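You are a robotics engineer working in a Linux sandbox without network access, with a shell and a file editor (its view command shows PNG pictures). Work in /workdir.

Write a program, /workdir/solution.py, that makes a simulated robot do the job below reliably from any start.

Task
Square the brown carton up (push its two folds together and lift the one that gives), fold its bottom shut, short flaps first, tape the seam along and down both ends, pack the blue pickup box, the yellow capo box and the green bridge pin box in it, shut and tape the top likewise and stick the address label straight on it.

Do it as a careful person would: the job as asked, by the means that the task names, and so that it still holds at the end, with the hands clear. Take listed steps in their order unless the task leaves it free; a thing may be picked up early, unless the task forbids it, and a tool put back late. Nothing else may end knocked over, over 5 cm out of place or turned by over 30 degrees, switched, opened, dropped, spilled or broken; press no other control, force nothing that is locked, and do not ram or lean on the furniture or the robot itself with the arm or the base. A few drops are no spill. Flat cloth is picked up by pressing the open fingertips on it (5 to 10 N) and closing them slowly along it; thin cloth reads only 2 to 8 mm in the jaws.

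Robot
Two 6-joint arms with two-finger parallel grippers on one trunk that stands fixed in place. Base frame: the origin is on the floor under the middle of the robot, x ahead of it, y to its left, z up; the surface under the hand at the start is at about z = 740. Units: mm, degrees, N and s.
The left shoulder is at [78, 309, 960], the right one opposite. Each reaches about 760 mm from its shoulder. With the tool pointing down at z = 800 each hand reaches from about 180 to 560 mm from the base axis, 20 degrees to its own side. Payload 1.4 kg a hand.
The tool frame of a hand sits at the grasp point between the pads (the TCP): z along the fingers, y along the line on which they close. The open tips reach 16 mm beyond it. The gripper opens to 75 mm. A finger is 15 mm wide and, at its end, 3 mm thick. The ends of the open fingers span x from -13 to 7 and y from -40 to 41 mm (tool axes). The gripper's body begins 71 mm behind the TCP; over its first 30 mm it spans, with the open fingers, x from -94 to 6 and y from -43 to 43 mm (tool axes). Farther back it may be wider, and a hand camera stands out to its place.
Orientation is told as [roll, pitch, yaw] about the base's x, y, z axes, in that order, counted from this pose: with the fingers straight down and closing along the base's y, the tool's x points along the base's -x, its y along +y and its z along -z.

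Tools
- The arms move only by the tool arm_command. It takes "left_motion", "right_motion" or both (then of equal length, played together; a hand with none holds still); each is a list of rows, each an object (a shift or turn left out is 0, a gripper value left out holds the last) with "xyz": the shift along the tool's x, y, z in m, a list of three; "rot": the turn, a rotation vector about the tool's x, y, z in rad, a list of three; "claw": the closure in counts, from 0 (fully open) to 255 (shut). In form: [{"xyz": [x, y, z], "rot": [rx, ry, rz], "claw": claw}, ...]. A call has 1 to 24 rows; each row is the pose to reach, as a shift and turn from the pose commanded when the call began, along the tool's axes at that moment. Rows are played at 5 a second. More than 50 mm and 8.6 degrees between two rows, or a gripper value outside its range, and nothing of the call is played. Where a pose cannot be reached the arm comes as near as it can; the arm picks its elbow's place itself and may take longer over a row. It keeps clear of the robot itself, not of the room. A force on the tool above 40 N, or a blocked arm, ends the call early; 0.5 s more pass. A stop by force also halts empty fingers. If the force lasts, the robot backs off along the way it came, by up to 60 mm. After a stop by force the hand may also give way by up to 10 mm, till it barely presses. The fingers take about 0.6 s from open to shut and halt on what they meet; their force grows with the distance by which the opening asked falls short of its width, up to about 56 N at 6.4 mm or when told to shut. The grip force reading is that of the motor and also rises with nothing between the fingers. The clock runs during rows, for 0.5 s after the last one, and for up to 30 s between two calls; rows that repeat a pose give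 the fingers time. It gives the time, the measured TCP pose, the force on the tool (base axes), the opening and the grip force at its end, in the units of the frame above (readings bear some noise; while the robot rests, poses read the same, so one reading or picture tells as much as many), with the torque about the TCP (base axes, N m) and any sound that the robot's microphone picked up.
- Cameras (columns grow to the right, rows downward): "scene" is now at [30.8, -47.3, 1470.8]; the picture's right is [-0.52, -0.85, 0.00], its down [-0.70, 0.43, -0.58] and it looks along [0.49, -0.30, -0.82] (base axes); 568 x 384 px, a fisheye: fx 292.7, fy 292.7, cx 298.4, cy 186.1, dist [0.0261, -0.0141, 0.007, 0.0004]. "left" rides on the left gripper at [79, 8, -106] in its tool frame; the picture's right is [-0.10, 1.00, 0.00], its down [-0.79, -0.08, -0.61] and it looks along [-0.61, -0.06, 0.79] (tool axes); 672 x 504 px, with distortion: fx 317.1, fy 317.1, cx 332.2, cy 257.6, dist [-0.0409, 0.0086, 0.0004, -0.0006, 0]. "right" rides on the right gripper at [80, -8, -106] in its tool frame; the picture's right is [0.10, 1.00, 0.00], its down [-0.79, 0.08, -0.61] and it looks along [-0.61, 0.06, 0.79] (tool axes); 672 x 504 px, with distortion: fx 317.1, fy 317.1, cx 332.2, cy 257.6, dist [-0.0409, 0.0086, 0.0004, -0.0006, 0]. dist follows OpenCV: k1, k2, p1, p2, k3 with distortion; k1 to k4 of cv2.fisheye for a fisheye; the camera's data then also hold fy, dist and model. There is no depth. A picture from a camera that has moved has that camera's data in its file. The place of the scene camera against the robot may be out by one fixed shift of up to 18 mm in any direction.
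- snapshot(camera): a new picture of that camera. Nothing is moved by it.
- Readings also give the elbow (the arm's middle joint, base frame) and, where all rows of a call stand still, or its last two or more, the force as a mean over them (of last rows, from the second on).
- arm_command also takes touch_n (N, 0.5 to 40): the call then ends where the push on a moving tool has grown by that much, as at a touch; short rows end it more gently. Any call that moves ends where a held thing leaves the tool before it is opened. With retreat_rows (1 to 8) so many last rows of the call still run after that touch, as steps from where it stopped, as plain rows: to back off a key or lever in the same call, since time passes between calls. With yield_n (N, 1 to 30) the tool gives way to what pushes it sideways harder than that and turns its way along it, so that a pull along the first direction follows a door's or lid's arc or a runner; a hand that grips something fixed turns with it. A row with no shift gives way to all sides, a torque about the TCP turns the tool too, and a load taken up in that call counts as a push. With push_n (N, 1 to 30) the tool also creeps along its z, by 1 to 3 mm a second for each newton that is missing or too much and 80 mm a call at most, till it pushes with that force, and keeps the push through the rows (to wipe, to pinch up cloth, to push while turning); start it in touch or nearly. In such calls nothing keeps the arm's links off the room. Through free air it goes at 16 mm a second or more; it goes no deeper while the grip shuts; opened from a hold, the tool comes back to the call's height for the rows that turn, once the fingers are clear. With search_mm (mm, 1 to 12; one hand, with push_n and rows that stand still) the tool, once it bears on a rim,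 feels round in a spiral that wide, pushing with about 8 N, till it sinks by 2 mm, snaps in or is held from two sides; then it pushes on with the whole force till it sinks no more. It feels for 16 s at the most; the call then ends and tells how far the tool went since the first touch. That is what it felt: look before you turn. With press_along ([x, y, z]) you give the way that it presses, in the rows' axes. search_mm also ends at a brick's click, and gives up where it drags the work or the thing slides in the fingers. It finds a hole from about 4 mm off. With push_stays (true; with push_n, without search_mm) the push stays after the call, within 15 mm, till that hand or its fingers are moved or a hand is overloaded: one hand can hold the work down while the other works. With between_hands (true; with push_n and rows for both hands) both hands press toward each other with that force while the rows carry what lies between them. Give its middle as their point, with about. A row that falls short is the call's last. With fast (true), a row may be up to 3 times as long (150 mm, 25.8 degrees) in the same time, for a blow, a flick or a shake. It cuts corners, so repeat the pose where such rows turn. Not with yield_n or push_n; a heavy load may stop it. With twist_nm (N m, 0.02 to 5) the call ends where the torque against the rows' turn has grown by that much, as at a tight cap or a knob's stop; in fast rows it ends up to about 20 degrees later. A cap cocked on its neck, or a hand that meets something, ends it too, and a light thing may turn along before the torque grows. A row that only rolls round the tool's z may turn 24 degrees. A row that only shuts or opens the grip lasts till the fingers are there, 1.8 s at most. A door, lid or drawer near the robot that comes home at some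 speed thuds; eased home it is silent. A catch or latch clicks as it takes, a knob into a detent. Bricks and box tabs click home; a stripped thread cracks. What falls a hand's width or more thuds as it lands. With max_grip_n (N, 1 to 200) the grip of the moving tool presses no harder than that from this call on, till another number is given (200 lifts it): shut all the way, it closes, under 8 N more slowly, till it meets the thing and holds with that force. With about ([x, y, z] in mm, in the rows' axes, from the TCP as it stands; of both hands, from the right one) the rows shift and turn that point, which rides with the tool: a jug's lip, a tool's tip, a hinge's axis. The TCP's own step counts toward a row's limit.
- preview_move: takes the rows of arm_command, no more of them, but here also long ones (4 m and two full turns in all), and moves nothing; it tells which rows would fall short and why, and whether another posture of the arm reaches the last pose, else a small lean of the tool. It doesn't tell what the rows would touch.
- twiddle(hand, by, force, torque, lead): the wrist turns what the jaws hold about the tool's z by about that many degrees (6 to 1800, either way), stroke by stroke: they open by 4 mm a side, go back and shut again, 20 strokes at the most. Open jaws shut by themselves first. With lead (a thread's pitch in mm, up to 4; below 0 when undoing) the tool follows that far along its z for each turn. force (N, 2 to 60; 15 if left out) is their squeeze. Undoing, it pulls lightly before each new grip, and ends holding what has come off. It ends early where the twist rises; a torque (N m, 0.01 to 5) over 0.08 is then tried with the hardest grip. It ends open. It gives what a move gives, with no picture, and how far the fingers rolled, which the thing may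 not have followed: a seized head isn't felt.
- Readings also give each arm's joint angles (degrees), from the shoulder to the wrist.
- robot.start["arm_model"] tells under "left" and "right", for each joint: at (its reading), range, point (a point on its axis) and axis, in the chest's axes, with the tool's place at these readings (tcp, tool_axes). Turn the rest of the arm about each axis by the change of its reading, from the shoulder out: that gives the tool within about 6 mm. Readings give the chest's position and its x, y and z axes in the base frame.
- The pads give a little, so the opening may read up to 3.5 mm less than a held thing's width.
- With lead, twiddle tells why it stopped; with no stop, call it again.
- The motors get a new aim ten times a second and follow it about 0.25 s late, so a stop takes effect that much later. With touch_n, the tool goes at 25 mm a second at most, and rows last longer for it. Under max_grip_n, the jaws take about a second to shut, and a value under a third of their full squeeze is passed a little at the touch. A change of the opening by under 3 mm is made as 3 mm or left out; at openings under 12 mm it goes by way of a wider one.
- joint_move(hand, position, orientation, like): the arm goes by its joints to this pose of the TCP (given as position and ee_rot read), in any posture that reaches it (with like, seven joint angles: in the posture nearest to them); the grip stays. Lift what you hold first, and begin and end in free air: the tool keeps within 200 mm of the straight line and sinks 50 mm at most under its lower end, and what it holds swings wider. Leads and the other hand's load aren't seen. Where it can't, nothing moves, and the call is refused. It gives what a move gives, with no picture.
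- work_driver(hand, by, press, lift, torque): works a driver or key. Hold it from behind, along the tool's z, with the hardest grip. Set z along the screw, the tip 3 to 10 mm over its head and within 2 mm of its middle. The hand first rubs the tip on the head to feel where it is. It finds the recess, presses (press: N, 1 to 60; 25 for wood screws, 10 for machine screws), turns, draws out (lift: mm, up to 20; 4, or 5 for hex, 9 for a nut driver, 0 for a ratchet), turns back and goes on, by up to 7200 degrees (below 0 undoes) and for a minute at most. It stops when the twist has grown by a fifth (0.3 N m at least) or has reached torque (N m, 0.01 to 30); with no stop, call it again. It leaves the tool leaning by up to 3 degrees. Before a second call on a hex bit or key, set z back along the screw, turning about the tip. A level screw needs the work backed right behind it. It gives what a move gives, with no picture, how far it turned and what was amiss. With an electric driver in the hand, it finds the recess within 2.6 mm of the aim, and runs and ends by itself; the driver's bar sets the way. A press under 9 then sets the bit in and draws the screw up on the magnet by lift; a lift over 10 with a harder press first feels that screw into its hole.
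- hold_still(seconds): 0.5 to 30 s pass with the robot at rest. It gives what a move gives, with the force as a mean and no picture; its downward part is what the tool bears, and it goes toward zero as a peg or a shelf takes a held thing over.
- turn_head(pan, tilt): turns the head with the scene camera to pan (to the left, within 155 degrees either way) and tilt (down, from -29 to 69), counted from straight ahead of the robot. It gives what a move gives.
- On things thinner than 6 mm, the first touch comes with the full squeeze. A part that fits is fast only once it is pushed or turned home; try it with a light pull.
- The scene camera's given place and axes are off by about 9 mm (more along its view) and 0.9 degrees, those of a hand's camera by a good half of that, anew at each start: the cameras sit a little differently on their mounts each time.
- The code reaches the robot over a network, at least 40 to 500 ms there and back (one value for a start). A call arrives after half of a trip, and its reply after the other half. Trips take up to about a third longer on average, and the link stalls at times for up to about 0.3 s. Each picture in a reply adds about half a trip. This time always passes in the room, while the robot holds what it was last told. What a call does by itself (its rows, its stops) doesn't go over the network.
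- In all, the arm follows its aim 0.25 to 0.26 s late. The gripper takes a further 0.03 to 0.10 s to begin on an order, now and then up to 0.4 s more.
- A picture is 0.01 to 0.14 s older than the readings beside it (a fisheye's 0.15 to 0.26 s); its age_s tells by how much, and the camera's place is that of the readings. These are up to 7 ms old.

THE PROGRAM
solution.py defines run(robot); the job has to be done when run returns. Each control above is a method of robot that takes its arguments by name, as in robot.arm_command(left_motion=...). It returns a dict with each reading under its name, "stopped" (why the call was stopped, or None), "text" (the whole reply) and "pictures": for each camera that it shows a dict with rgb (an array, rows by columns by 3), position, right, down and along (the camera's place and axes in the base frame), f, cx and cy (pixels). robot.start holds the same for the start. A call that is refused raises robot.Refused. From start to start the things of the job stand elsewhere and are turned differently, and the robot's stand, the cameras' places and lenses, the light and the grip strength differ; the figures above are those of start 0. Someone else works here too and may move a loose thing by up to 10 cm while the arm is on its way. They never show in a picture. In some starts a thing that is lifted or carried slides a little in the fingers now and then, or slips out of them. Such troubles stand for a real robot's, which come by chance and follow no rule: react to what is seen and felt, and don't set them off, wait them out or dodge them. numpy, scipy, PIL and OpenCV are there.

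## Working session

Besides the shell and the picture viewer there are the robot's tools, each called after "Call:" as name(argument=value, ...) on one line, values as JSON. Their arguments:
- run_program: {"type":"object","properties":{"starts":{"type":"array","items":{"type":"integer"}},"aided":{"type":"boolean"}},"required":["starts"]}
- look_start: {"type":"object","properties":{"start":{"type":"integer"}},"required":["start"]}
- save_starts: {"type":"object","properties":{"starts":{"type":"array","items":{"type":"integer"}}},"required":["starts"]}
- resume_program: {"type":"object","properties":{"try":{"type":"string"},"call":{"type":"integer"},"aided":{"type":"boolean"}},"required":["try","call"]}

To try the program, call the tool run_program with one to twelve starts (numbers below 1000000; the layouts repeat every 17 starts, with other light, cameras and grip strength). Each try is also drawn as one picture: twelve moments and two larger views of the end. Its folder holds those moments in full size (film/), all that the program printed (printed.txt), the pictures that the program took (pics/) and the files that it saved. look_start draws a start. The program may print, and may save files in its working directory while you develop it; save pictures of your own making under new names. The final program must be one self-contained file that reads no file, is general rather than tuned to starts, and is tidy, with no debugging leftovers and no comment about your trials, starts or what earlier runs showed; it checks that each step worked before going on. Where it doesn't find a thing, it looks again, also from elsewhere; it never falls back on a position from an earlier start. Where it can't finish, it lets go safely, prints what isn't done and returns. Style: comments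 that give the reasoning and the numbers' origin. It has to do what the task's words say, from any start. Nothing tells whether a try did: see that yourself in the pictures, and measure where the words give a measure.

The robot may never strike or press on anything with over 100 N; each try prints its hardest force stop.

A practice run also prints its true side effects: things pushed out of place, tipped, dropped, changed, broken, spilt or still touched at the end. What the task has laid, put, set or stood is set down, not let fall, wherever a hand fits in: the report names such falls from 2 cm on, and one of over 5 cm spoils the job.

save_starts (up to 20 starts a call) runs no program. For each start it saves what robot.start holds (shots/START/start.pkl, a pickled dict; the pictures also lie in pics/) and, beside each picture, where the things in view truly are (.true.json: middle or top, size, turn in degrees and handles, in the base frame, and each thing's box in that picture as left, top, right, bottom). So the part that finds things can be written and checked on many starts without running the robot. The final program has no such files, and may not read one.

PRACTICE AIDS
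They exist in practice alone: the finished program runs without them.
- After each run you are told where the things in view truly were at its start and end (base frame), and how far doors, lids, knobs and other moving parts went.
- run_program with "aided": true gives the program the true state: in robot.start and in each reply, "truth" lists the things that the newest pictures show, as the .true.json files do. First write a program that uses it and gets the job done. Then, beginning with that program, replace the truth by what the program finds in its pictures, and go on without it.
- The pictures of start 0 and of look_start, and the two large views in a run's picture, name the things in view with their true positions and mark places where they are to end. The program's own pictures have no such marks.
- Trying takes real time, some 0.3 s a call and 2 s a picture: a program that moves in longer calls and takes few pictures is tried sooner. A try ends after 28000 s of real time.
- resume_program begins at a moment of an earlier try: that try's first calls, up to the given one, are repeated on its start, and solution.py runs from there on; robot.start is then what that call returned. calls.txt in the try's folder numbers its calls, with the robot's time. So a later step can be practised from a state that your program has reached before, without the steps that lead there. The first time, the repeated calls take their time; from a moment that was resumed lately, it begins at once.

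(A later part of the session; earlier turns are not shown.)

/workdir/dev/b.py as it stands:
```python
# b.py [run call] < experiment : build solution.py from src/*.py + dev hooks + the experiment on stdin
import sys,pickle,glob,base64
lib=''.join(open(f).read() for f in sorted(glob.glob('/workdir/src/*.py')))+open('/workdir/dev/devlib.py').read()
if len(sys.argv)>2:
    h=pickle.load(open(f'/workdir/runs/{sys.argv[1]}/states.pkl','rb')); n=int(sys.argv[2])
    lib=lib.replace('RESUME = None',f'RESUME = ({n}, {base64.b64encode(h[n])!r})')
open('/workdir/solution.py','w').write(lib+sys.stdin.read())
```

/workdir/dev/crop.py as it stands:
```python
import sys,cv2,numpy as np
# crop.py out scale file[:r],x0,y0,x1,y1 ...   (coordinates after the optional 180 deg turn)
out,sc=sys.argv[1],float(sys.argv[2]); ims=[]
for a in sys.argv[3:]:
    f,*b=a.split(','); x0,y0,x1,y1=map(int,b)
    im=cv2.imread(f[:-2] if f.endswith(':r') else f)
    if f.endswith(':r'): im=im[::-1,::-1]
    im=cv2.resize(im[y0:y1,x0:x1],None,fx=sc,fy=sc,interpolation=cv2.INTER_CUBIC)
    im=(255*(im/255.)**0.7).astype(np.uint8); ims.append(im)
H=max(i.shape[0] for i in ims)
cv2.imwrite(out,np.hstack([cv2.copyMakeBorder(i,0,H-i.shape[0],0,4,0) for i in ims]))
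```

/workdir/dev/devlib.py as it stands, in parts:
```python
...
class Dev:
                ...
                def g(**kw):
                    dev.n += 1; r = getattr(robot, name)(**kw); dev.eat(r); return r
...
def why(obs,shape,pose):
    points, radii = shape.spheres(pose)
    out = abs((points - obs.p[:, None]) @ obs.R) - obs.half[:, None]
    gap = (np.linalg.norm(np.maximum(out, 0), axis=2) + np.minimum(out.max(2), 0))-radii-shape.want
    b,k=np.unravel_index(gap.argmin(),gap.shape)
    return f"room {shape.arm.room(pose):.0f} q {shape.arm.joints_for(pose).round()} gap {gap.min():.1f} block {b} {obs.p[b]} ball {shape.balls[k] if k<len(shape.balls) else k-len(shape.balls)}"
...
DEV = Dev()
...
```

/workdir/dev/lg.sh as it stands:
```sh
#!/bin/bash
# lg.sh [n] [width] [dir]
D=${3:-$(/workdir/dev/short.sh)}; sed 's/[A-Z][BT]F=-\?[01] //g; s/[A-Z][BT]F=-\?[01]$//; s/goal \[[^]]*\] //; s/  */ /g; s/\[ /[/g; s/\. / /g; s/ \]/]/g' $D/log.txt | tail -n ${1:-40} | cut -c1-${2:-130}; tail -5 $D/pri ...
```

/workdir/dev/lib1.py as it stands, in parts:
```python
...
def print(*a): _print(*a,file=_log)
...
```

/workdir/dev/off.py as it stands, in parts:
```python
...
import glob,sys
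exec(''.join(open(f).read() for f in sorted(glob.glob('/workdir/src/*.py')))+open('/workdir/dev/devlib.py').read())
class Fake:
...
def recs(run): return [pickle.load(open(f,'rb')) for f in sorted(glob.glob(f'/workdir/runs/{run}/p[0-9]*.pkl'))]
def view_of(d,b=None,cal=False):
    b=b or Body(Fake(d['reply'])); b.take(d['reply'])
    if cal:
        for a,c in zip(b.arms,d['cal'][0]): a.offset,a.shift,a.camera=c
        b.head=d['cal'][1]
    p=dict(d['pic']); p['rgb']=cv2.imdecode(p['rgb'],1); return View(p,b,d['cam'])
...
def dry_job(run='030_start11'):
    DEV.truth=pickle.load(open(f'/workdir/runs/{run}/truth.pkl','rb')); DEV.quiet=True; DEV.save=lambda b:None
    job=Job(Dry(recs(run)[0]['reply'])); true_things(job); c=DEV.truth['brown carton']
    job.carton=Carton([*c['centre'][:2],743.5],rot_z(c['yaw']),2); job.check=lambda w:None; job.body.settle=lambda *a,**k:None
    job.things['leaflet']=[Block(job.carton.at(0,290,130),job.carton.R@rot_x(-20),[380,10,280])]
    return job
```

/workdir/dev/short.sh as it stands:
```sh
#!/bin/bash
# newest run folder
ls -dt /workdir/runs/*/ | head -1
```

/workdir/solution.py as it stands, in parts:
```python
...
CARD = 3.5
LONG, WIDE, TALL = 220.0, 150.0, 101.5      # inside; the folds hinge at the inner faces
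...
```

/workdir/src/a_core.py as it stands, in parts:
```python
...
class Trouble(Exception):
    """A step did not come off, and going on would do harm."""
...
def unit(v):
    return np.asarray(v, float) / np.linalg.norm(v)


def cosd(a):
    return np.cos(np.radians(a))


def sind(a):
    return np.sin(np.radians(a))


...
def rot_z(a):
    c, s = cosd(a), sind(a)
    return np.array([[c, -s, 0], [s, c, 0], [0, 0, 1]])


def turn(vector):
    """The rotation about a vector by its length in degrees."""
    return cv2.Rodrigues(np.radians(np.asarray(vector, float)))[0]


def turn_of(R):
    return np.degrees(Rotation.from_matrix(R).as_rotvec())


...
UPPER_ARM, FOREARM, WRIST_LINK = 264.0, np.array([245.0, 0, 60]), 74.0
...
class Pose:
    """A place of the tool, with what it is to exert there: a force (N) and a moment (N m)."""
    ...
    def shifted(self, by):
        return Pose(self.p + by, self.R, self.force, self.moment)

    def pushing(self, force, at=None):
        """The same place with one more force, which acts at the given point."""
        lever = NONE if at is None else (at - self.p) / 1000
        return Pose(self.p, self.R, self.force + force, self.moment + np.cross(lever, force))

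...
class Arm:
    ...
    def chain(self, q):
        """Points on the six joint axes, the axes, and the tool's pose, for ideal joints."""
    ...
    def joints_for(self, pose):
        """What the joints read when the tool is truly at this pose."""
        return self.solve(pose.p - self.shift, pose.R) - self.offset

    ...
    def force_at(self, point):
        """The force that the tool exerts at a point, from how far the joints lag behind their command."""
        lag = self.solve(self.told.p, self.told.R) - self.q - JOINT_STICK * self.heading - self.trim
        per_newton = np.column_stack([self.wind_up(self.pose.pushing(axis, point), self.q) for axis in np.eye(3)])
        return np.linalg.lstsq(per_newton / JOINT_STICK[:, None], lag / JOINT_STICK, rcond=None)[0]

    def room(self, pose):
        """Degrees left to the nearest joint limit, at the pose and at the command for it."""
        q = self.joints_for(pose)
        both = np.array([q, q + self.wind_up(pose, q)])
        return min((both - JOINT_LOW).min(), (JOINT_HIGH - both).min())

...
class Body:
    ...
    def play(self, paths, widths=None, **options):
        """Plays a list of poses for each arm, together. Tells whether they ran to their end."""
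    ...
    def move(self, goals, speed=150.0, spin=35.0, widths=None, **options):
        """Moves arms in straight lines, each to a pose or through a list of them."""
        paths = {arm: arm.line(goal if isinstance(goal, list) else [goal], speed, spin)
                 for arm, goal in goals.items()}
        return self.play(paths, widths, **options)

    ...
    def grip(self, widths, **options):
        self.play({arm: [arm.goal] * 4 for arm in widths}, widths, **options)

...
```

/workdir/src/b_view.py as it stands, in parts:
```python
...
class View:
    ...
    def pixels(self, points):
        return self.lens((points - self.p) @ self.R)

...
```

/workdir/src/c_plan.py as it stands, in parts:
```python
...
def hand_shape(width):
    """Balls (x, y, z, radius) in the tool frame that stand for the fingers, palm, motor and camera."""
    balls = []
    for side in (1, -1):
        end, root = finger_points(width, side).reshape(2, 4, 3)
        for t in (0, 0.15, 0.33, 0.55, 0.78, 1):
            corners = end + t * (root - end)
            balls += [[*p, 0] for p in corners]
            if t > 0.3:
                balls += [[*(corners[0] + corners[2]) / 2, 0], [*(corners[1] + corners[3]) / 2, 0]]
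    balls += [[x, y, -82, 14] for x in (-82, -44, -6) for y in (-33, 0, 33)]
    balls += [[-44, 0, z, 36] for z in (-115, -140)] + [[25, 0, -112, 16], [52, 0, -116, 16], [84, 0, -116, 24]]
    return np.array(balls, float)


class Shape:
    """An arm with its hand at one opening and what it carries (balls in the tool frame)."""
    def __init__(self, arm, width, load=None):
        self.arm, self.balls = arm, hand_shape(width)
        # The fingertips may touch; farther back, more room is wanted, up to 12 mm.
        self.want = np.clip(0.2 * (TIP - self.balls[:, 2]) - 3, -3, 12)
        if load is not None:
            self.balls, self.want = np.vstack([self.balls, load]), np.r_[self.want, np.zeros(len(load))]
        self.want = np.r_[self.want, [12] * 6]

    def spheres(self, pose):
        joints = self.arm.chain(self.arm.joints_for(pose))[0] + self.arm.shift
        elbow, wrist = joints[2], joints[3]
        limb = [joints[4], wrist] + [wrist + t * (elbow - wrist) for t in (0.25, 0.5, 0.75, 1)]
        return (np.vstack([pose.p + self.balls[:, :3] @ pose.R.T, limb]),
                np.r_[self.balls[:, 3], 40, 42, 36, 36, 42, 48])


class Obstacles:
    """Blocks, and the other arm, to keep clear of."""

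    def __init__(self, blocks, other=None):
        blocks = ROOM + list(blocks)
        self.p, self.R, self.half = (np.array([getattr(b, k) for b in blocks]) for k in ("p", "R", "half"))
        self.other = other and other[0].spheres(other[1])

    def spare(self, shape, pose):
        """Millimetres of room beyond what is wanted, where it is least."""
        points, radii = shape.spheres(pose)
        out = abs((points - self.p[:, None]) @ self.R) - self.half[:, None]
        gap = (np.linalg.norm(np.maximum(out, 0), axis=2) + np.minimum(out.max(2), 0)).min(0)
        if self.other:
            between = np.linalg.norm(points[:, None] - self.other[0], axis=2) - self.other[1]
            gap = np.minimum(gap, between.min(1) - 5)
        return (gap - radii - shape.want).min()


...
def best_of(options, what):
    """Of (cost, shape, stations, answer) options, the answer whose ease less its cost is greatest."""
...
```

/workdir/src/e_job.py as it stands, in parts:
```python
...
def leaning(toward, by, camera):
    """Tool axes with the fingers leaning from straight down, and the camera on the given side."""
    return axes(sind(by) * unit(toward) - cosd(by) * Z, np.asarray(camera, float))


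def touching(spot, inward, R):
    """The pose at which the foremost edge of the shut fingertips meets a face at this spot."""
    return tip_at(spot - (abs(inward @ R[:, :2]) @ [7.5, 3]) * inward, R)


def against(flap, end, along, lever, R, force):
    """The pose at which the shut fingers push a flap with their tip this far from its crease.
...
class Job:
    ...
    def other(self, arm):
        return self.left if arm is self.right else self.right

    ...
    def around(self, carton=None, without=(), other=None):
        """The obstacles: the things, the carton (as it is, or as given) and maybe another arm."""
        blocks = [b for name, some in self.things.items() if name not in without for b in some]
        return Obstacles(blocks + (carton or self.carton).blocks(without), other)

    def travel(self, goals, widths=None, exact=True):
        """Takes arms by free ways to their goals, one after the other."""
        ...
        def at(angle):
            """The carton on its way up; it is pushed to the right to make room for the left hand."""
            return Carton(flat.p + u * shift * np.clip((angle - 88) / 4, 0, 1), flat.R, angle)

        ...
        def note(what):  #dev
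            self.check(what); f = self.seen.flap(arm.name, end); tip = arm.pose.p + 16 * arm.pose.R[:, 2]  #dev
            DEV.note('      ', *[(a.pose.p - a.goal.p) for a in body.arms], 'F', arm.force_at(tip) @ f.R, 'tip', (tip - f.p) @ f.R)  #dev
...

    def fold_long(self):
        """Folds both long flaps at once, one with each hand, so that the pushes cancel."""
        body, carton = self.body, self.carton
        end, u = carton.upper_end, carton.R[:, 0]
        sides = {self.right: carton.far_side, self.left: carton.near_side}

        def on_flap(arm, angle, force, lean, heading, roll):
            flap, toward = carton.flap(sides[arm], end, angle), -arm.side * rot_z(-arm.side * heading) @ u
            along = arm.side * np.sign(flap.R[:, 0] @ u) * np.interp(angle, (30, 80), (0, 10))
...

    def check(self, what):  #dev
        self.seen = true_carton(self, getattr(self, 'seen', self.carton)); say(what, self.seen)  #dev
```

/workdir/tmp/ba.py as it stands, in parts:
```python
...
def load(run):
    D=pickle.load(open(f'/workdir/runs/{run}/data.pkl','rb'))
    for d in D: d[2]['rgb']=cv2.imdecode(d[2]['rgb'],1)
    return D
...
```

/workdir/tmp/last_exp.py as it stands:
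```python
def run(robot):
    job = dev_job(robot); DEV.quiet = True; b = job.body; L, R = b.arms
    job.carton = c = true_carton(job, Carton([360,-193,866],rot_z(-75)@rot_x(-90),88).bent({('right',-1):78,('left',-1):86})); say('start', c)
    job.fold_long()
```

```bash
cd /workdir
python - <<'E'
s=open('src/e_job.py').read()
a=s.index('    def fold_long(self):'); b=s.index('    def check(self, what):  #dev')
s=s[:a]+'''    def bend(self, arm, on_flap, first, last, usual, brace):
        """Pushes a flap round in steps, harder where it lags, so the push never points far from its way.

        on_flap(angle, force) is the hand's pose, usual(angle) the force that the crease takes, and
        brace(pose) the other hand's pose.
        """
        angle, aim, force, extra = first, first, 0.0, 0.0
        angles = np.arange(first - 10, last + 30, 2.0)
        way = np.array([on_flap(a, 0).p for a in angles])
        while angle < last - 5:
            before, aim = (aim, force), min(angle + 16, last)
            force = usual(aim) + extra
            poses = [on_flap(*step) for step in np.linspace(before, (aim, force), 5)[1:]]
            self.body.play({arm: poses, self.other(arm): [brace(pose) for pose in poses]})
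            # The tip may lie deeper on the flap than meant: only its way along the arc counts.
            angle = angles[np.argmin(((way - arm.pose.p) * [1, 1, 1]) ** 2 @ [1, 1, 1])]
            self.check(f'bend {aim:.0f} {force:.1f} -> {angle}'); DEV.note('      ', *[(a.pose.p - a.goal.p, a.force_at(a.pose.p + 16 * a.pose.R[:, 2])) for a in self.body.arms])  #dev
            extra = max(0, extra + np.clip((aim - angle - 4) / 5, -2, 2))
            if extra > 10:
                raise Trouble("a flap is jammed")

    def fold_long(self):
        """Folds the far long flap against a brace on the near wall, then the near one."""
        body, left, right, carton = self.body, self.left, self.right, self.carton
        end, u = carton.upper_end, carton.R[:, 0]
        sides = {right: carton.far_side, left: carton.near_side}
        wall = carton.wall(sides[left])

        def hand(arm, lean, heading, roll):
            toward = -arm.side * rot_z(-arm.side * heading) @ u
            return leaning(toward, lean, -toward) @ rot_z(roll)

        def on_flap(arm, angle, force, *how):
            flap = carton.flap(sides[arm], end, angle)
            along = arm.side * np.sign(flap.R[:, 0] @ u) * np.interp(angle, (30, 80), (0, 14))
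            pose, off = against(flap, end, along, np.interp(angle, (30, 80), (54, 60)), hand(arm, *how), force)
            return pose.pushing(-force * np.interp(angle, (20, 50), (0.6, 0)) * Z, pose.p), off

        def brace(gap, *how):
            return touching(wall.at(y=end * (TALL / 2 - 12), z=-CARD / 2 - gap), wall.R[:, 2], hand(left, *how))

        def bent(far, near):
            return carton.bent({(sides[right], end): max(far, 0), (sides[left], end): max(near, 0)})

        def usual(angle):
            return np.interp(angle, (0, 30), (1, 7))

        angles, ways = (-18, 15, 50, 90), list(itertools.product((30, 40, 50), (0, 15, 30, 45, 60), range(-90, 91, 15)))
        shape, near = self.shape(right, 0), [self.around(bent(a, 0)) for a in angles]
        far = best_of([(abs(how[0] - 40) / 60 + how[1] / 100 + abs(on_flap(right, 0, 0, *how)[1] - 20) / 15, shape,
                        [(on_flap(right, a, 8 * (a > 0), *how)[0], around) for a, around in zip(angles, near)], how)
                       for how in ways], "fold the far flap")
        holding = on_flap(right, 90, 12, *far)[0]
        shape, near = self.shape(left, 0), [self.around(bent(90, a), other=(shape, holding)) for a in angles]
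        close = best_of([(abs(how[0] - 40) / 60 + how[1] / 100 + abs(on_flap(left, 0, 0, *how)[1] - 20) / 15, shape,
                          [(on_flap(left, a, 8 * (a > 0), *how)[0], around) for a, around in zip(angles, near)], how)
                         for how in ways], "fold the near flap")
        near = self.around(other=(self.shape(right, 0), on_flap(right, 50, 0, *far)[0]))
        bracing = best_of([(abs(how[0] - 45) / 60 + abs(how[1] - 45) / 100 + abs(how[2] - close[2]) / 300, shape,
                            [(brace(gap, *how), near) for gap in (0, 15)], how) for how in ways], "brace the carton")

        self.travel({right: on_flap(right, -18, 0, *far)[0], left: brace(15, *bracing)}, dict.fromkeys(sides, 0))
        body.move({left: brace(0, *bracing)}, speed=30)
        self.bend(right, lambda a, f: on_flap(right, a, f, *far)[0], -10, 90, usual,
                  lambda pose: brace(0, *bracing).pushing(max(0, -pose.force @ wall.R[:, 2]) * wall.R[:, 2]))
        body.move({right: holding, left: brace(15, *bracing)}, speed=40)
        self.carton = bent(90, 0)
        self.travel({left: on_flap(left, -18, 0, *close)[0]})
        self.bend(left, lambda a, f: on_flap(left, a, f, *close)[0], -10, 90, usual,
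                  lambda pose: holding.pushing(-0.4 * pose.force * [1, 1, 0]))
        body.play({arm: [on_flap(arm, a, np.interp(a, (50, 90), (0, 7)), *how)[0] for a in range(84, 40, -8)]
                   for arm, how in ((right, far), (left, close))})
        body.move({arm: arm.goal.shifted(25 * Z) for arm in sides})
        self.check('released')  #dev
        self.carton = bent(52, 52)

'''+s[b:]
open('src/e_job.py','w').write(s)
E
python dev/dry.py 050_start11 111 < tmp/last_exp.py
```

```text
choose fold the far flap 0.17 -0.05 [40, 15, -30] station 1/4 room 2 q [   8.   35.   62.   75.   49. -108.] gap 0.4 block 19 [ 502.4 -152.7  953.2] ball [ 7.  12.9 -9.7  0. ]
choose fold the near flap 1.0 0.67 [40, 30, -60] 
choose brace the carton 1.0 0.37 [40, 60, 60] 
route right 0.0 8
route left -9.7 15
route left -0.1 15
dry ok 14.2 s
```

```bash
cd /workdir && sed -i 's|\[1\] - 20) / 15, shape|[1] - 22) / 30, shape|' src/e_job.py && python dev/dry.py 050_start11 111 < tmp/last_exp.py
```

```text
choose fold the far flap 0.17 -0.0 [40, 15, -30] station 1/4 room 2 q [   8.   35.   62.   75.   49. -108.] gap 0.4 block 19 [ 502.4 -152.7  953.2] ball [ 7.  12.9 -9.7  0. ]
choose fold the near flap 1.0 0.65 [40, 30, -60] 
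choose brace the carton 1.0 0.37 [40, 60, 60] 
route right 0.0 8
route left -9.7 15
route left -0.1 15
dry ok 14.2 s
```

```bash
cd /workdir && sed -i 's|\[self.around(bent(a, 0)) for a in angles\]|[self.around(bent(a, 0), [(sides[right], end)]) for a in angles]|; s|\[self.around(bent(90, a), other=(shape, holding)) for a in angles\]|[self.around(bent(90, a), [(sides[left], end)], (self.shape(right, 0), holding)) for a in angles]|' src/e_job.py && python dev/dry.py 050_start11 111 < tmp/last_exp.py
```

```text
choose fold the far flap 1.0 0.58 [40, 30, 0] 
choose fold the near flap 1.0 0.68 [40, 30, -75] 
choose brace the carton 1.0 0.32 [40, 60, 60] 
route right 0.0 10
route left -10.0 26
route left 0.0 17
dry ok 17.4 s
```

Call:
resume_program(try="050_start11", call=111, aided=true)

```text
start 11: the program crashed; ended at 217 s after 35 calls; force stops 0; side effects: order carton back bottom is still touched; picture: runs/053_start11/film.png
truly, at the start (base frame, mm): brown carton middle [386.0, -157.0, 742.0], turned -86.0 degrees; blue pickup box middle [261.0, 81.0, 758.0], turned 111.0 degrees; brown carton inside top [342.0, -160.0, 818.0], turned -86.0 degrees; yellow capo box middle [411.0, 72.0, 754.0], turned 136.0 degrees; green bridge pin box middle [453.0, 190.0, 753.0], turned 128.0 degrees; address label middle [584.0, 97.0, 815.0], turned -85.0 degrees; knurled brass nut middle [256.0, 400.0, 756.0], turned -90.0 degrees; chrome dome knob middle [310.0, 410.0, 749.0], turned -90.0 degrees; knurled brass nut middle [256.0, 350.0, 756.0], turned -90.0 degrees; new potentiometer middle [363.0, 417.0, 758.0], turned -90.0 degrees; chrome dome knob middle [310.0, 350.0, 749.0], turned -90.0 degrees; nut rail middle [256.0, 350.0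, 747.0], turned -90.0 degrees; brown carton left bottom flap middle [299.0, -128.0, 748.0], turned to 0.0 degrees (shut 90.0, open 0.0); brown carton front bottom flap middle [298.0, -163.0, 742.0], turned to 0.0 degrees (shut 90.0, open 0.0); new potentiometer middle [363.0, 349.0, 758.0], turned -90.0 degrees; knurled brass nut middle [256.0, 300.0, 756.0], turned -90.0 degrees
truly, at the end (base frame, mm): brown carton middle [248.0, -197.0, 866.0], turned -82.0 degrees; blue pickup box middle [261.0, 81.0, 758.0], turned 111.0 degrees; brown carton inside top [324.0, -187.0, 911.0], turned -82.0 degrees; yellow capo box middle [411.0, 72.0, 754.0], turned 136.0 degrees; green bridge pin box middle [453.0, 190.0, 753.0], turned 128.0 degrees; address label middle [584.0, 97.0, 815.0], turned -85.0 degrees; brown carton back bottom flap middle [402.0, -181.0, 955.0], turned to -0.6 degrees (shut 90.0, open 0.0); brown carton back wall middle [401.0, -181.0, 866.0], turned to 91.9 degrees (shut 90.0, open 0.0); brown carton left bottom flap middle [314.0, -116.0, 916.0], turned to 85.9 degrees (shut 90.0, open 0.0); brown carton right bottom flap middle [336.0, -263.0, 921.0], turned to 77.4 degrees (shut 90.0, open 0.0); brown carton back top flap middle [402.0, -181.0, 778.0], turned to -1.8 degrees (shut 90.0, open 0.0); brown carton left wall middle [310.0, -78.0, 866.0], turned to 88.1 degrees (shut 90.0, open 0.0); brown carton right wall middle [340.0, -300.0, 866.0], turned to 88.1 degrees (shut 90.0, open 0.0); brown carton front bottom flap middle [248.0, -197.0, 955.0], turned to -1.2 degrees (shut 90.0, open 0.0); brown carton left top flap middle [310.0, -79.0, 781.0], turned to 1.1 degrees (shut 90.0, open 0.0); carton leaflet middle [679.0, -207.0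, 873.0], turned -87.0 degrees
truly, parts that move: brown carton left bottom flap turns from 90 (shut) to 0 (open) degrees: 0 at the start, 0 to 86.1 on the way, 85.9 at the end; brown carton front bottom flap turns from 90 (shut) to 0 (open) degrees: 0 at the start, -1.3 to 0 on the way, -1.2 at the end; brown carton right bottom flap turns from 90 (shut) to 0 (open) degrees: 77.5 at the start, 77.4 to 77.5 on the way, 77.4 at the end; brown carton left wall turns from 90 (shut) to 0 (open) degrees: 88 at the start, 87.5 to 88.6 on the way, 88.1 at the end; brown carton back bottom flap turns from 90 (shut) to 0 (open) degrees: -5.9 at the start, -5.9 to 2.5 on the way, -0.6 at the end; brown carton right wall turns from 90 (shut) to 0 (open) degrees: 88 at the start, 87.5 to 88.6 on the way, 88.1 at the end; brown carton back wall turns from 90 (shut) to 0 (open) degrees: 92 at the start, 91.4 to 92.5 on the way, 91.9 at the end; brown carton left top flap turns from 90 (shut) to 0 (open) degrees: 1.2 at the start, 1.1 to 1.2 on the way, 1.1 at the end
Traceback (most recent call last):
  File "solution.py", line 1218, in run
    job.fold_long()
    ~~~~~~~~~~~~~^^
  File "solution.py", line 1098, in fold_long
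    self.bend(right, lambda a, f: on_flap(right, a, f, *far)[0], -10, 90, usual,
    ~~~~~~~~~^^^^^^^^^^^^^^^^^^^^^^^^^^^^^^^^^^^^^^^^^^^^^^^^^^^^^^^^^^^^^^^^^^^
  File "solution.py", line 1054, in bend
    raise Trouble("a flap is jammed")
<run_path>.Trouble: a flap is jammed
```

```bash
cd /workdir && dev/lg.sh 60 190 | sed 's/array//g'
```

```text
 112 start mid [437.1 -167.9 866.4] u [26 -96 0.] v [0 -0 -100.] sq 88 low 0.8 RB78 BB-6 LB86 
choose fold the far flap 1.0 0.58 [40, 30, 0] 
choose fold the near flap 1.0 0.68 [40, 30, -75] 
choose brace the carton 1.0 0.32 [40, 60, 60] 
route right 0.0 10
route left -10.0 26
114 TEXT ['left hand out of reach, approached as far as the arm can: row 21 (row 21: the arm would meet the other arm; short by 23.0 mm and 7.0 degrees)']
115 TEXT ['left hand out of reach, approached as far as the arm can: row 1 (row 1: the arm would meet the other arm; short by 33.0 mm and 2.0 degrees)']
116 TEXT ['left hand out of reach, approached as far as the arm can: row 1 (row 1: the arm would meet the other arm; short by 43.0 mm and 4.0 degrees)']
117 TEXT ['left hand out of reach, approached as far as the arm can: row 1 (row 1: the arm would meet the other arm; short by 42.0 mm and 5.0 degrees)']
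118 TEXT ['left hand out of reach, approached as far as the arm can: row 1 (row 1: the arm would meet the other arm; short by 29.0 mm and 6.0 degrees)', 'right hand out of reach, approached 
119 TEXT ['left hand out of reach, approached as far as the arm can: row 1 (row 1: the arm would meet the other arm; short by 38.0 mm and 6.0 degrees)', 'right hand out of reach, approached 
 122 bend 6 2.2 -> 12.0 mid [410.9 -172.9 866.3] u [25 -97 0.] v [0 0 -100.] sq 88 low 0.8 RB77 BB-4 LB86 
 (([65.2, 101.9, 102.8]), ([-27.4, -0.9, 31.8])) (([-11.4, -0.5, -12.3]), ([-1.3, -0.8, -1.4]))
 124 bend 28 6.6 -> 60.0 mid [359.5 -180.3 866.4] u [23 -97 -0.] v [-0 -0 -100.] sq 88 low 0.8 RB77 BT-2 LB86 
 (([77.6, 110.6, 102.7]), ([-27.5, -1.6, 33])) (([-36.1, -1.5, -19.5]), ([-2.4, -2 , -3]))
 126 bend 76 7.0 -> 70.0 mid [322.4 -189.3 866.2] u [14 -99 -0.] v [-0 0 -100.] sq 88 low 0.5 RB78 BT-4 LB86 
 (([68.7, 100.7, 101.7]), ([-28.1, -1.9, 31.1])) (([-11.7, 14.7, 8.4]), ([-2.1, -3.5, -9]))
 128 bend 86 7.4 -> 78.0 mid [322.9 -189.2 866.2] u [14 -99 -0.] v [-0 0 -100.] sq 88 low 0.5 RB78 BT-3 LB86 
 (([66.4, 100.3, 98.1]), ([-28.9, -2.1, 31.9])) (([-13.1, 13.8, 9.7]), ([-0.3, -2.8, -9.2]))
 130 bend 90 8.2 -> 78.0 mid [324.9 -189 866.2] u [13 -99 -0.] v [-0 0 -100.] sq 88 low 0.5 RB78 BT-2 LB86 
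 (([63.5, 97.2, 97]), ([-28.5, -1.6, 32.1])) (([-10.2, 14 , 14.6]), ([0.2, -2.2, -10.9]))
 132 bend 90 9.8 -> 78.0 mid [324.9 -189 866.2] u [13 -99 -0.] v [-0 0 -100.] sq 88 low 0.5 RB78 BT-2 LB86 
 (([63.4, 97.2, 97]), ([-28.5, -1.6, 32.1])) (([-10.2, 13.7, 14.2]), ([0.1, -2.2, -12.4]))
 134 bend 90 11.4 -> 78.0 mid [324.9 -189 866.2] u [13 -99 -0.] v [-0 0 -100.] sq 88 low 0.5 RB77 BT-2 LB86 
 (([63.3, 97.1, 97.1]), ([-28.4, -1.6, 32])) (([-10.6, 13.3, 13]), ([0.3, -2 , -13.9]))
 136 bend 90 13.0 -> 82.0 mid [324.9 -189 866.2] u [13 -99 -0.] v [-0 0 -100.] sq 88 low 0.5 RB77 BT-2 LB86 
 (([63.2, 97 , 97.1]), ([-28.3, -1.6, 32])) (([-12.9, 13.2, 11.2]), ([0.1, -2.2, -14.7]))
 138 bend 90 13.8 -> 82.0 mid [324.9 -189 866.2] u [13 -99 -0.] v [-0 0 -100.] sq 88 low 0.5 RB77 BT-2 LB86 
 (([63.1, 97 , 97.1]), ([-28.3, -1.6, 32])) (([-12.6, 13 , 11.4]), ([0.2, -2.1, -15.7]))
 140 bend 90 14.6 -> 82.0 mid [324.9 -189 866.2] u [13 -99 -0.] v [-0 0 -100.] sq 88 low 0.5 RB77 BT-2 LB86 
 (([63.1, 97 , 97.1]), ([-28.3, -1.6, 32])) (([-13.2, 13.2, 10.9]), ([0.1, -2.2, -16.1]))
 142 bend 90 15.4 -> 82.0 mid [324.9 -189 866.2] u [13 -99 -0.] v [-0 0 -100.] sq 88 low 0.5 RB77 BT-2 LB86 
 (([63 , 96.9, 97.2]), ([-28.3, -1.6, 31.9])) (([-13.1, 13 , 10.8]), ([0.2, -2.2, -16.6]))
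 144 bend 90 16.2 -> 84.0 mid [324.9 -189 866.2] u [13 -99 -0.] v [-0 0 -100.] sq 88 low 0.5 RB77 BT-2 LB86 
 (([62.8, 96.9, 97.7]), ([-28.1, -1.6, 31.8])) (([-13.4, 12.9, 8.4]), ([-0.1, -2.5, -16.6]))
 146 bend 90 16.6 -> 84.0 mid [324.9 -189 866.1] u [13 -99 -0.] v [-0 0 -100.] sq 88 low 0.5 RB77 BT-2 LB86 
 (([62.7, 96.8, 97.7]), ([-28.1, -1.7, 31.8])) (([-13.8, 13.4, 8.1]), ([-0.2, -2.8, -16.6]))
              lambda pose: brace(0, *bracing).pushing(max(0, -pose.force @ wall.R[:, 2]) * wall.R[:, 2]))
              ^^^^^^^^^^^^^^^^^^^^^^^^^^^^^^^^^^^^^^^^^^^^^^^^^^^^^^^^^^^^^^^^^^^^^^^^^^^^^^^^^^^^^^^^^^^
  File "solution.py", line 1054, in bend
    raise Trouble("a flap is jammed")
<run_path>.Trouble: a flap is jammed
```

```bash
cd /workdir && grep TEXT runs/053_start11/log.txt | cut -c1-420 | sed -n '1p;5,6p'; cat > tmp/g.py <<'E'
from off import *
S=pickle.load(open('/workdir/runs/053_start11/states.pkl','rb'))
d=[r for r in recs('053_start11')]; print([r['n'] for r in d][:3])
job=dry_job(); L,R=job.body.arms
def gaps(pl,pr):
    a,ra=Shape(L,0).spheres(pl); b,rb=Shape(R,0).spheres(pr); g=np.linalg.norm(a[:,None]-b,axis=2)-ra[:,None]-rb
    i,j=np.unravel_index(g.argmin(),g.shape); B=Shape(L,0).balls
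    return round(g.min(),1), B[i] if i<len(B) else i-len(B), B[j] if j<len(B) else j-len(B)
for n in (113,114,115,116,118,121):
    A=pickle.loads(S[n])['arms']; print(n,[a['q'].round() for a in A], gaps(L.chain(A[0]['q'])[2],R.chain(A[1]['q'])[2]))
E
dev/py tmp/g.py; python dev/crop.py tmp/m.png 2.5 runs/053_start11/v122s.jpg,180,20,480,280 runs/053_start11/v112s.jpg,180,20,480,280
```

```text
114 TEXT ['left hand out of reach, approached as far as the arm can: row 21 (row 21: the arm would meet the other arm; short by 23.0 mm and 7.0 degrees)']
118 TEXT ['left hand out of reach, approached as far as the arm can: row 1 (row 1: the arm would meet the other arm; short by 29.0 mm and 6.0 degrees)', 'right hand out of reach, approached as far as the arm can: row 1 (row 1: the arm would meet the other arm; short by 5.0 mm and 1.0 degrees)']
119 TEXT ['left hand out of reach, approached as far as the arm can: row 1 (row 1: the arm would meet the other arm; short by 38.0 mm and 6.0 degrees)', 'right hand out of reach, approached as far as the arm can: row 1 (row 1: the arm would meet the other arm; short by 7.0 mm and 1.0 degrees)']
[112, 122, 124]
113 [array([47., 34., 66., 46., 75., 38.]), array([ 10.,  49.,  40.,  68.,  52., -57.])] (np.float64(88.3), array([-82.,   0., -82.,  14.]), array([-82.,  33., -82.,  14.]))
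114 [array([ 60.,  32.,  62.,  47., 120., -11.]), array([ 10.,  49.,  39.,  68.,  52., -57.])] (np.float64(45.1), array([-82., -33., -82.,  14.]), np.int64(4))
115 [array([ 60.,  32.,  62.,  48., 120., -11.]), array([ 10.,  49.,  39.,  68.,  52., -57.])] (np.float64(44.5), array([-82., -33., -82.,  14.]), np.int64(4))
116 [array([ 60.,  32.,  62.,  48., 120., -11.]), array([ 10.,  49.,  39.,  68.,  52., -57.])] (np.float64(43.4), array([-82., -33., -82.,  14.]), np.int64(4))
118 [array([ 60.,  32.,  62.,  48., 120., -11.]), array([ 10.,  49.,  39.,  68.,  52., -57.])] (np.float64(43.3), array([-82., -33., -82.,  14.]), np.int64(4))
121 [array([ 57.,  34.,  60.,  49., 118., -14.]), array([  9.,  36.,  62.,  64.,  52., -57.])] (np.float64(66.2), array([-47.6,  19.5, -26.9,   0. ]), array([-82.,  33., -82.,  14.]))
```

View /workdir/tmp/m.png

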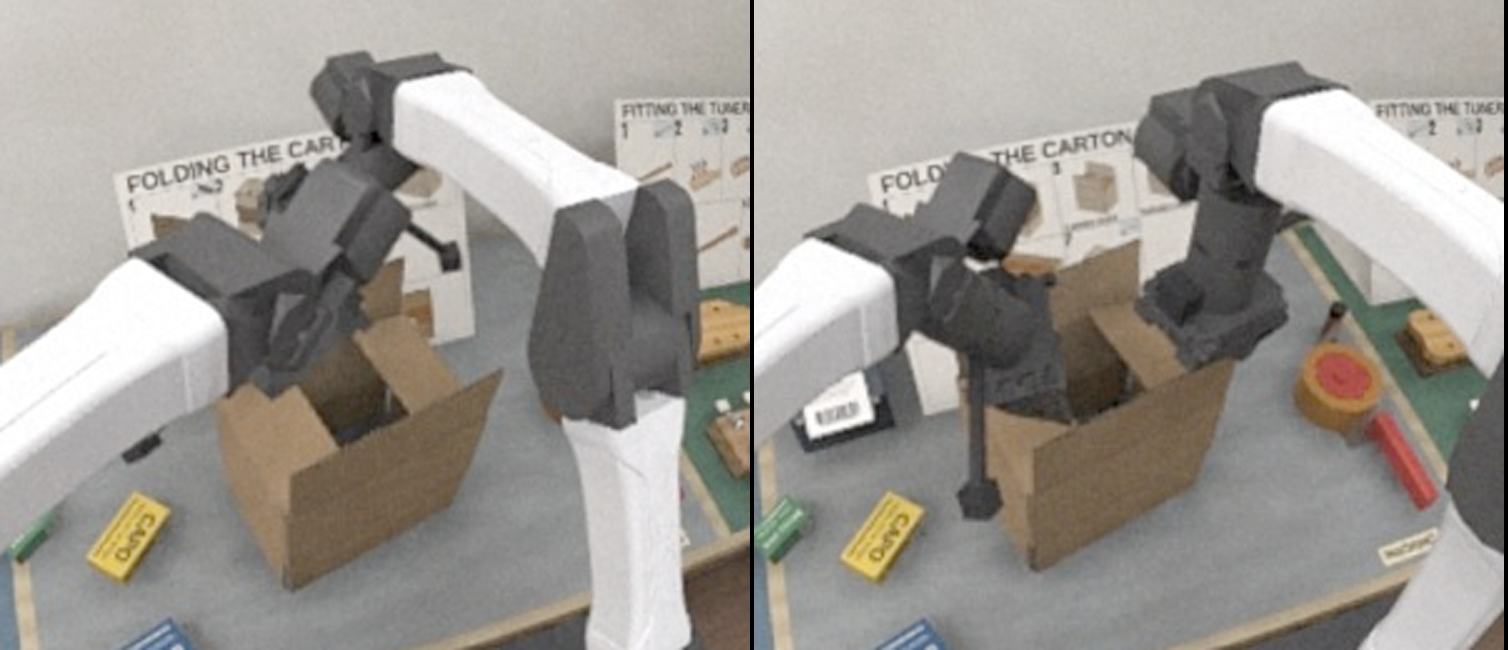

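```bash
cd /workdir && python - <<'E'
s=open('src/c_plan.py').read()
a=s.index('        self.want = np.r_[self.want, [12] * 6]'); b=s.index('class Obstacles:')
s=s[:a]+'''
    def spheres(self, pose):
        """Middles, radii and wanted room of the balls of the hand, its load, the wrist and the forearm."""
        joints, along, _ = self.arm.chain(self.arm.joints_for(pose))
        elbow, wrist, swivel = joints[2:5] + self.arm.shift
        back = -self.arm.side * along[4]        # the side on which the swivel's motor stands out
        reach = unit(wrist - elbow)
        tube = turn(np.degrees(np.arctan2(FOREARM[2], FOREARM[0])) * along[3]) @ reach
        limb = [[*swivel, 36], [*swivel + 45 * back, 36], [*swivel + 72 * back, 38], [*wrist, 40],
                [*(wrist + swivel) / 2 + 25 * back, 36], [*elbow, 44]]
        limb += [[*wrist - mm * tube, 34] for mm in (45, 90, 135, 180, 225)]
        limb = np.array(limb)
        return (np.vstack([pose.p + self.balls[:, :3] @ pose.R.T, limb[:, :3]]), np.r_[self.balls[:, 3], limb[:, 3]],
                np.r_[self.want, [12] * len(limb)])


'''+s[b:]
s=s.replace("points, radii = shape.spheres(pose)","points, radii, want = shape.spheres(pose)").replace("(gap - radii - shape.want)","(gap - radii - want)")
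s=s.replace("balls += [[-44, 0, z, 36] for z in (-115, -140)] + [[25, 0, -112, 16], [52, 0, -116, 16], [84, 0, -116, 24]]",
 "balls += [[-44, 0, z, 34] for z in (-115, -140)] + [[5, 0, -140, 10], [30, 0, -132, 10], [55, 0, -124, 10], [84, 0, -116, 20]]")
open('src/c_plan.py','w').write(s)
s=open('dev/devlib.py').read()
s=s.replace("points, radii = shape.spheres(pose)","points, radii, want = shape.spheres(pose)").replace("-radii-shape.want","-radii-want")
open('dev/devlib.py','w').write(s)
E
cat > tmp/g.py <<'E'
from off import *
ims=[]
for run,n in (('053_start11',122),('053_start11',112),('050_start11',120),('050_start11',81)):
    d=[r for r in recs(run) if r['n']==n][0]; v=view_of(d,cal=True); im=cv2.resize(v.rgb[...,::-1],None,fx=2.5,fy=2.5,interpolation=cv2.INTER_CUBIC); im=(255*(im/255.)**.6).astype(np.uint8)
    for a in v.body.arms:
        P,r,_=Shape(a,a.width).spheres(a.pose)
        for p,q in zip(P,r):
            if q>0: cv2.circle(im,tuple((v.pixels(p)*2.5+.75).astype(int).tolist()),int(2.5*293*q/np.linalg.norm(p-v.p)),(0,255,0),1)
    ims.append(im[30:580,380:1180])
cv2.imwrite('/workdir/tmp/m.png',np.vstack([np.hstack(ims[:2]),np.hstack(ims[2:])]))
E
dev/py tmp/g.py
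```

```text
(no output)
```

View /workdir/tmp/m.png

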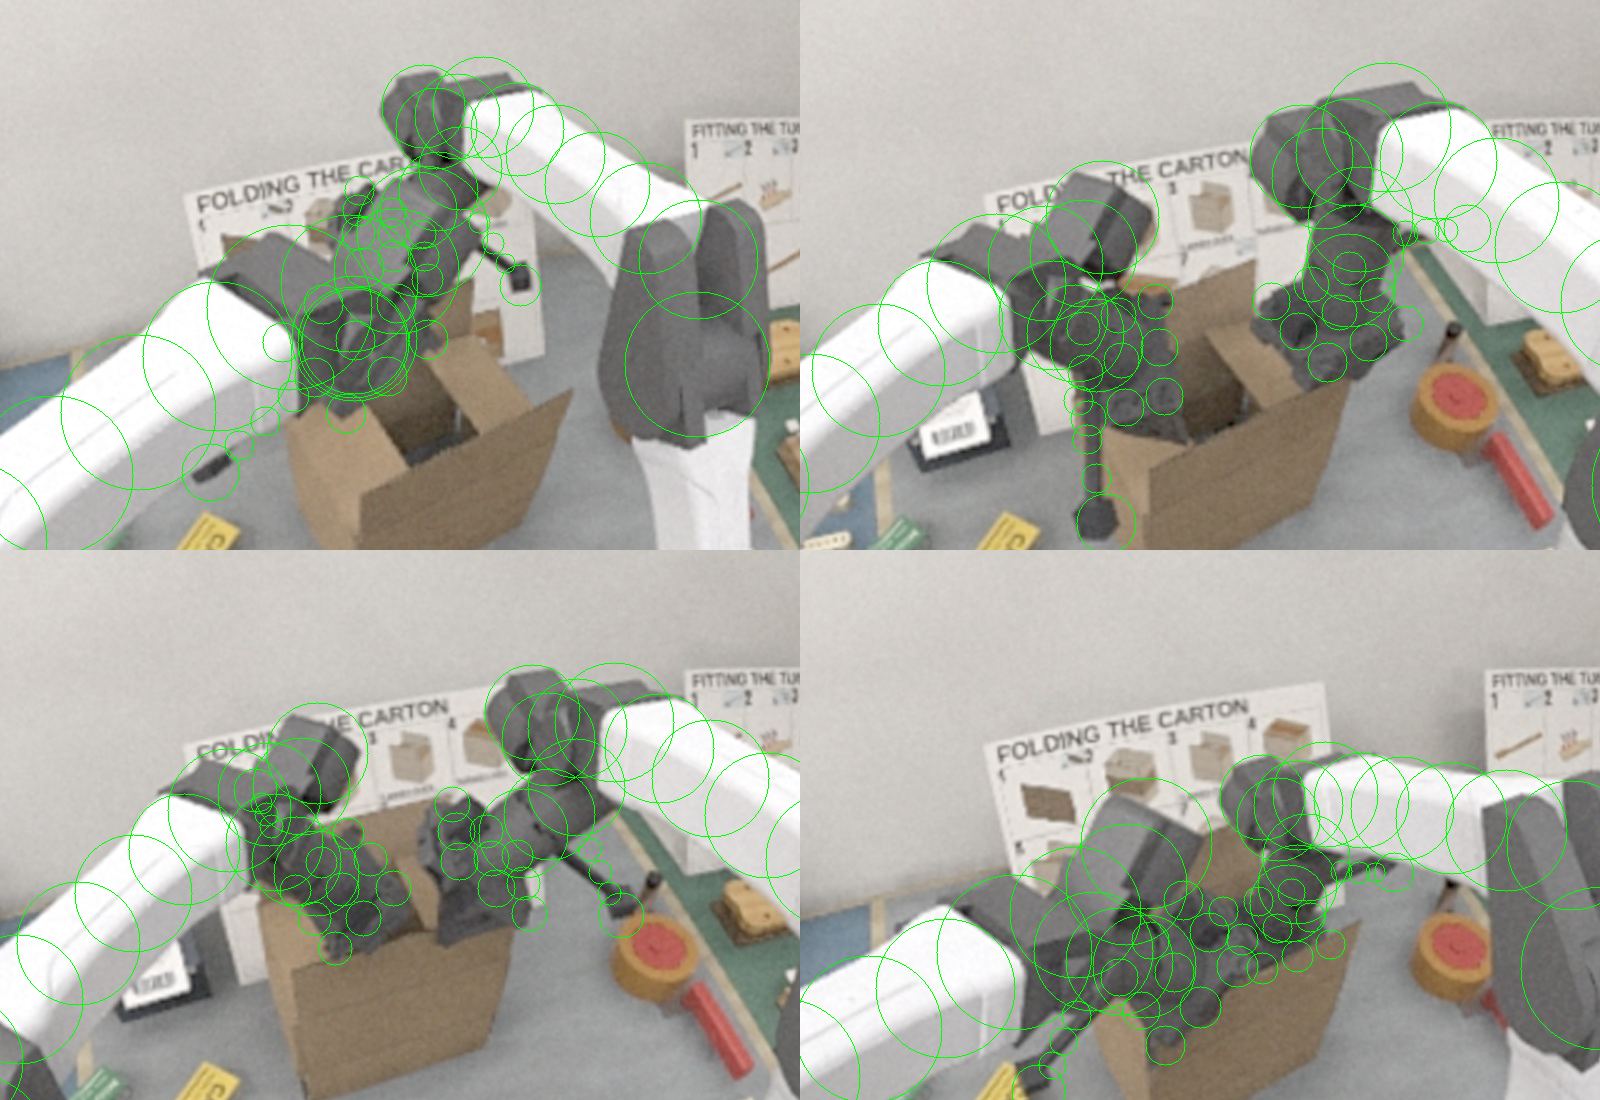

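```bash
cd /workdir && python dev/b.py <<'E'
import re
def run(robot):
    job = Job(robot); b = job.body; L, R = b.arms; rng = np.random.default_rng(1); out = []
    S = {a: Shape(a, 0) for a in b.arms}
    b.grip({L: 0, R: 0})
    def gap(pl, pr):
        a, ra, _ = S[L].spheres(pl); c, rc, _ = S[R].spheres(pr); return (np.linalg.norm(a[:, None] - c, axis=2) - ra[:, None] - rc).min()
    while len(out) < 160:
        mid = np.array([rng.uniform(300, 450), rng.uniform(-200, 0), 930]); P = {}
        for a in b.arms:
            h = rng.uniform(-20, 90); t = np.array([sind(h), a.side * cosd(h), 0])
            P[a] = Pose(mid + rng.normal(0, 45, 3) * [1.5, .6, 1] - a.side * 30 * Y, leaning(t, rng.uniform(0, 65), -t) @ rot_z(rng.uniform(-110, 110)))
        at = lambda d: {a: P[a].shifted(-a.side * d * Y / 2) for a in b.arms}
        ds = np.arange(260, -60, -4.0)
        if min(a.room(P[a]) for a in b.arms) < 5: continue
        g = np.array([gap(*at(d).values()) for d in ds])
        if g[0] < 60 or g.min() > 0: continue
        k = np.argmax(g < 55); seq = [at(d) for d in ds[k:k + 24]]
        if len(seq) < 24: continue
        pre = [{a: a.told.toward(seq[0][a], t) for a in b.arms} for t in np.linspace(0, 1, 10)]
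        if min(a.room(s[a]) for s in seq + pre for a in b.arms) < 3 or min(gap(*s.values()) for s in pre) < 45: continue
        m = {a.name + '_motion': [{"xyz": (a.told.R.T @ (s[a].p - a.told.p) / 1000).tolist(), "rot": np.radians(turn_of(a.told.R.T @ s[a].R)).tolist()} for s in seq] for a in b.arms}
        r = robot.preview_move(**m)
        out.append((r['text'], [[(s[a].p, s[a].R) for a in b.arms] for s in seq]))
    pickle.dump(out, open('guard.pkl', 'wb'))
E
```

```text
(no output)
```

Call:
run_program(starts=[11], aided=true)

```text
start 11: the program ran to its end; ended at 54 s after 161 calls; force stops 0; side effects: none; picture: runs/054_start11/film.png
truly, at the start (base frame, mm): brown carton middle [386.0, -157.0, 742.0], turned -86.0 degrees; blue pickup box middle [261.0, 81.0, 758.0], turned 111.0 degrees; brown carton inside top [342.0, -160.0, 818.0], turned -86.0 degrees; yellow capo box middle [411.0, 72.0, 754.0], turned 136.0 degrees; green bridge pin box middle [453.0, 190.0, 753.0], turned 128.0 degrees; address label middle [584.0, 97.0, 815.0], turned -85.0 degrees; knurled brass nut middle [256.0, 400.0, 756.0], turned -90.0 degrees; chrome dome knob middle [310.0, 410.0, 749.0], turned -90.0 degrees; knurled brass nut middle [256.0, 350.0, 756.0], turned -90.0 degrees; new potentiometer middle [363.0, 417.0, 758.0], turned -90.0 degrees; chrome dome knob middle [310.0, 350.0, 749.0], turned -90.0 degrees; nut rail middle [256.0, 350.0, 747.0], turned -90.0 degrees; brown carton left bottom flap middle [299.0, -128.0, 748.0], turned to 0.0 degrees (shut 90.0, open 0.0); brown carton front bottom flap middle [298.0, -163.0, 742.0], turned to 0.0 degrees (shut 90.0, open 0.0); new potentiometer middle [363.0, 349.0, 758.0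], turned -90.0 degrees; knurled brass nut middle [256.0, 300.0, 756.0], turned -90.0 degrees
truly, at the end (base frame, mm): brown carton middle [386.0, -157.0, 742.0], turned -86.0 degrees; blue pickup box middle [261.0, 81.0, 758.0], turned 111.0 degrees; brown carton inside top [342.0, -160.0, 818.0], turned -86.0 degrees; yellow capo box middle [411.0, 72.0, 754.0], turned 136.0 degrees; green bridge pin box middle [453.0, 190.0, 753.0], turned 128.0 degrees; address label middle [584.0, 97.0, 815.0], turned -85.0 degrees; knurled brass nut middle [256.0, 400.0, 756.0], turned -90.0 degrees; chrome dome knob middle [310.0, 410.0, 749.0], turned -90.0 degrees; knurled brass nut middle [256.0, 350.0, 756.0], turned -90.0 degrees; new potentiometer middle [363.0, 417.0, 758.0], turned -90.0 degrees; chrome dome knob middle [310.0, 350.0, 749.0], turned -90.0 degrees; nut rail middle [256.0, 350.0, 747.0], turned -90.0 degrees; brown carton left bottom flap middle [299.0, -128.0, 748.0], turned to 0.0 degrees (shut 90.0, open 0.0); brown carton front bottom flap middle [298.0, -163.0, 742.0], turned to 0.0 degrees (shut 90.0, open 0.0); new potentiometer middle [363.0, 349.0, 758.0], turned -90.0 degrees; knurled brass nut middle [256.0, 300.0, 756.0], turned -90.0 degrees
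truly, parts that move: brown carton left bottom flap turns from 90 (shut) to 0 (open) degrees: 0 at the start, 0 to 0 on the way, 0 at the end; brown carton front bottom flap turns from 90 (shut) to 0 (open) degrees: 0 at the start, 0 to 0 on the way, 0 at the end
```

```bash
cd /workdir && cat > tmp/g.py <<'E'
from off import *
import re
out=pickle.load(open(sorted(glob.glob('/workdir/runs/*/guard.pkl'))[-1],'rb')); print(out[0][0][:700])
job=dry_job(); L,R=job.body.arms; B=Shape(L,0).balls
def name(i):
    if i>=len(B): return 'limb%d'%(i-len(B))
    x,y,z,r=B[i]; return ('finger%d'%z if r==0 else 'cam%d'%x if x>0 else 'palm' if z==-82 else 'motor')
res=[]
for t,seq in out:
    m=re.findall(r'row (\d+)',t)
    k=min(map(int,m))-1 if 'would meet' in t else 23
    a,ra,_=Shape(L,0).spheres(Pose(*seq[k][0])); b,rb,_=Shape(R,0).spheres(Pose(*seq[k][1])); g=np.linalg.norm(a[:,None]-b,axis=2)-ra[:,None]-rb
    i,j=np.unravel_index(g.argmin(),g.shape); res.append((round(g.min()),k,name(i),name(j)))
res.sort(); print(np.percentile([r[0] for r in res],[0,10,25,50,75,90,100])); print(res[-22:])
E
dev/py tmp/g.py
```

```text
every row is in reach
[-51. -29. -20. -13.  -7.  -2.  52.]
[(-4, 23, 'palm', 'finger-62'), (-3, 23, 'finger-44', 'palm'), (-3, 23, 'palm', 'cam84'), (-3, 23, 'palm', 'limb2'), (-3, 23, 'palm', 'palm'), (-2, 23, 'finger-62', 'palm'), (-2, 23, 'palm', 'finger-62'), (-1, 23, 'palm', 'finger-62'), (-1, 23, 'palm', 'finger-62'), (-1, 23, 'palm', 'palm'), (0, 23, 'finger-44', 'palm'), (0, 23, 'finger4', 'cam84'), (0, 23, 'finger4', 'palm'), (0, 23, 'limb1', 'limb2'), (0, 23, 'palm', 'finger-26'), (0, 23, 'palm', 'finger-62'), (1, 23, 'limb2', 'limb6'), (2, 23, 'finger-26', 'palm'), (4, 23, 'finger-9', 'finger-26'), (12, 23, 'motor', 'limb2'), (12, 23, 'palm', 'cam84'),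 (52, 0, 'limb2', 'palm')]
```

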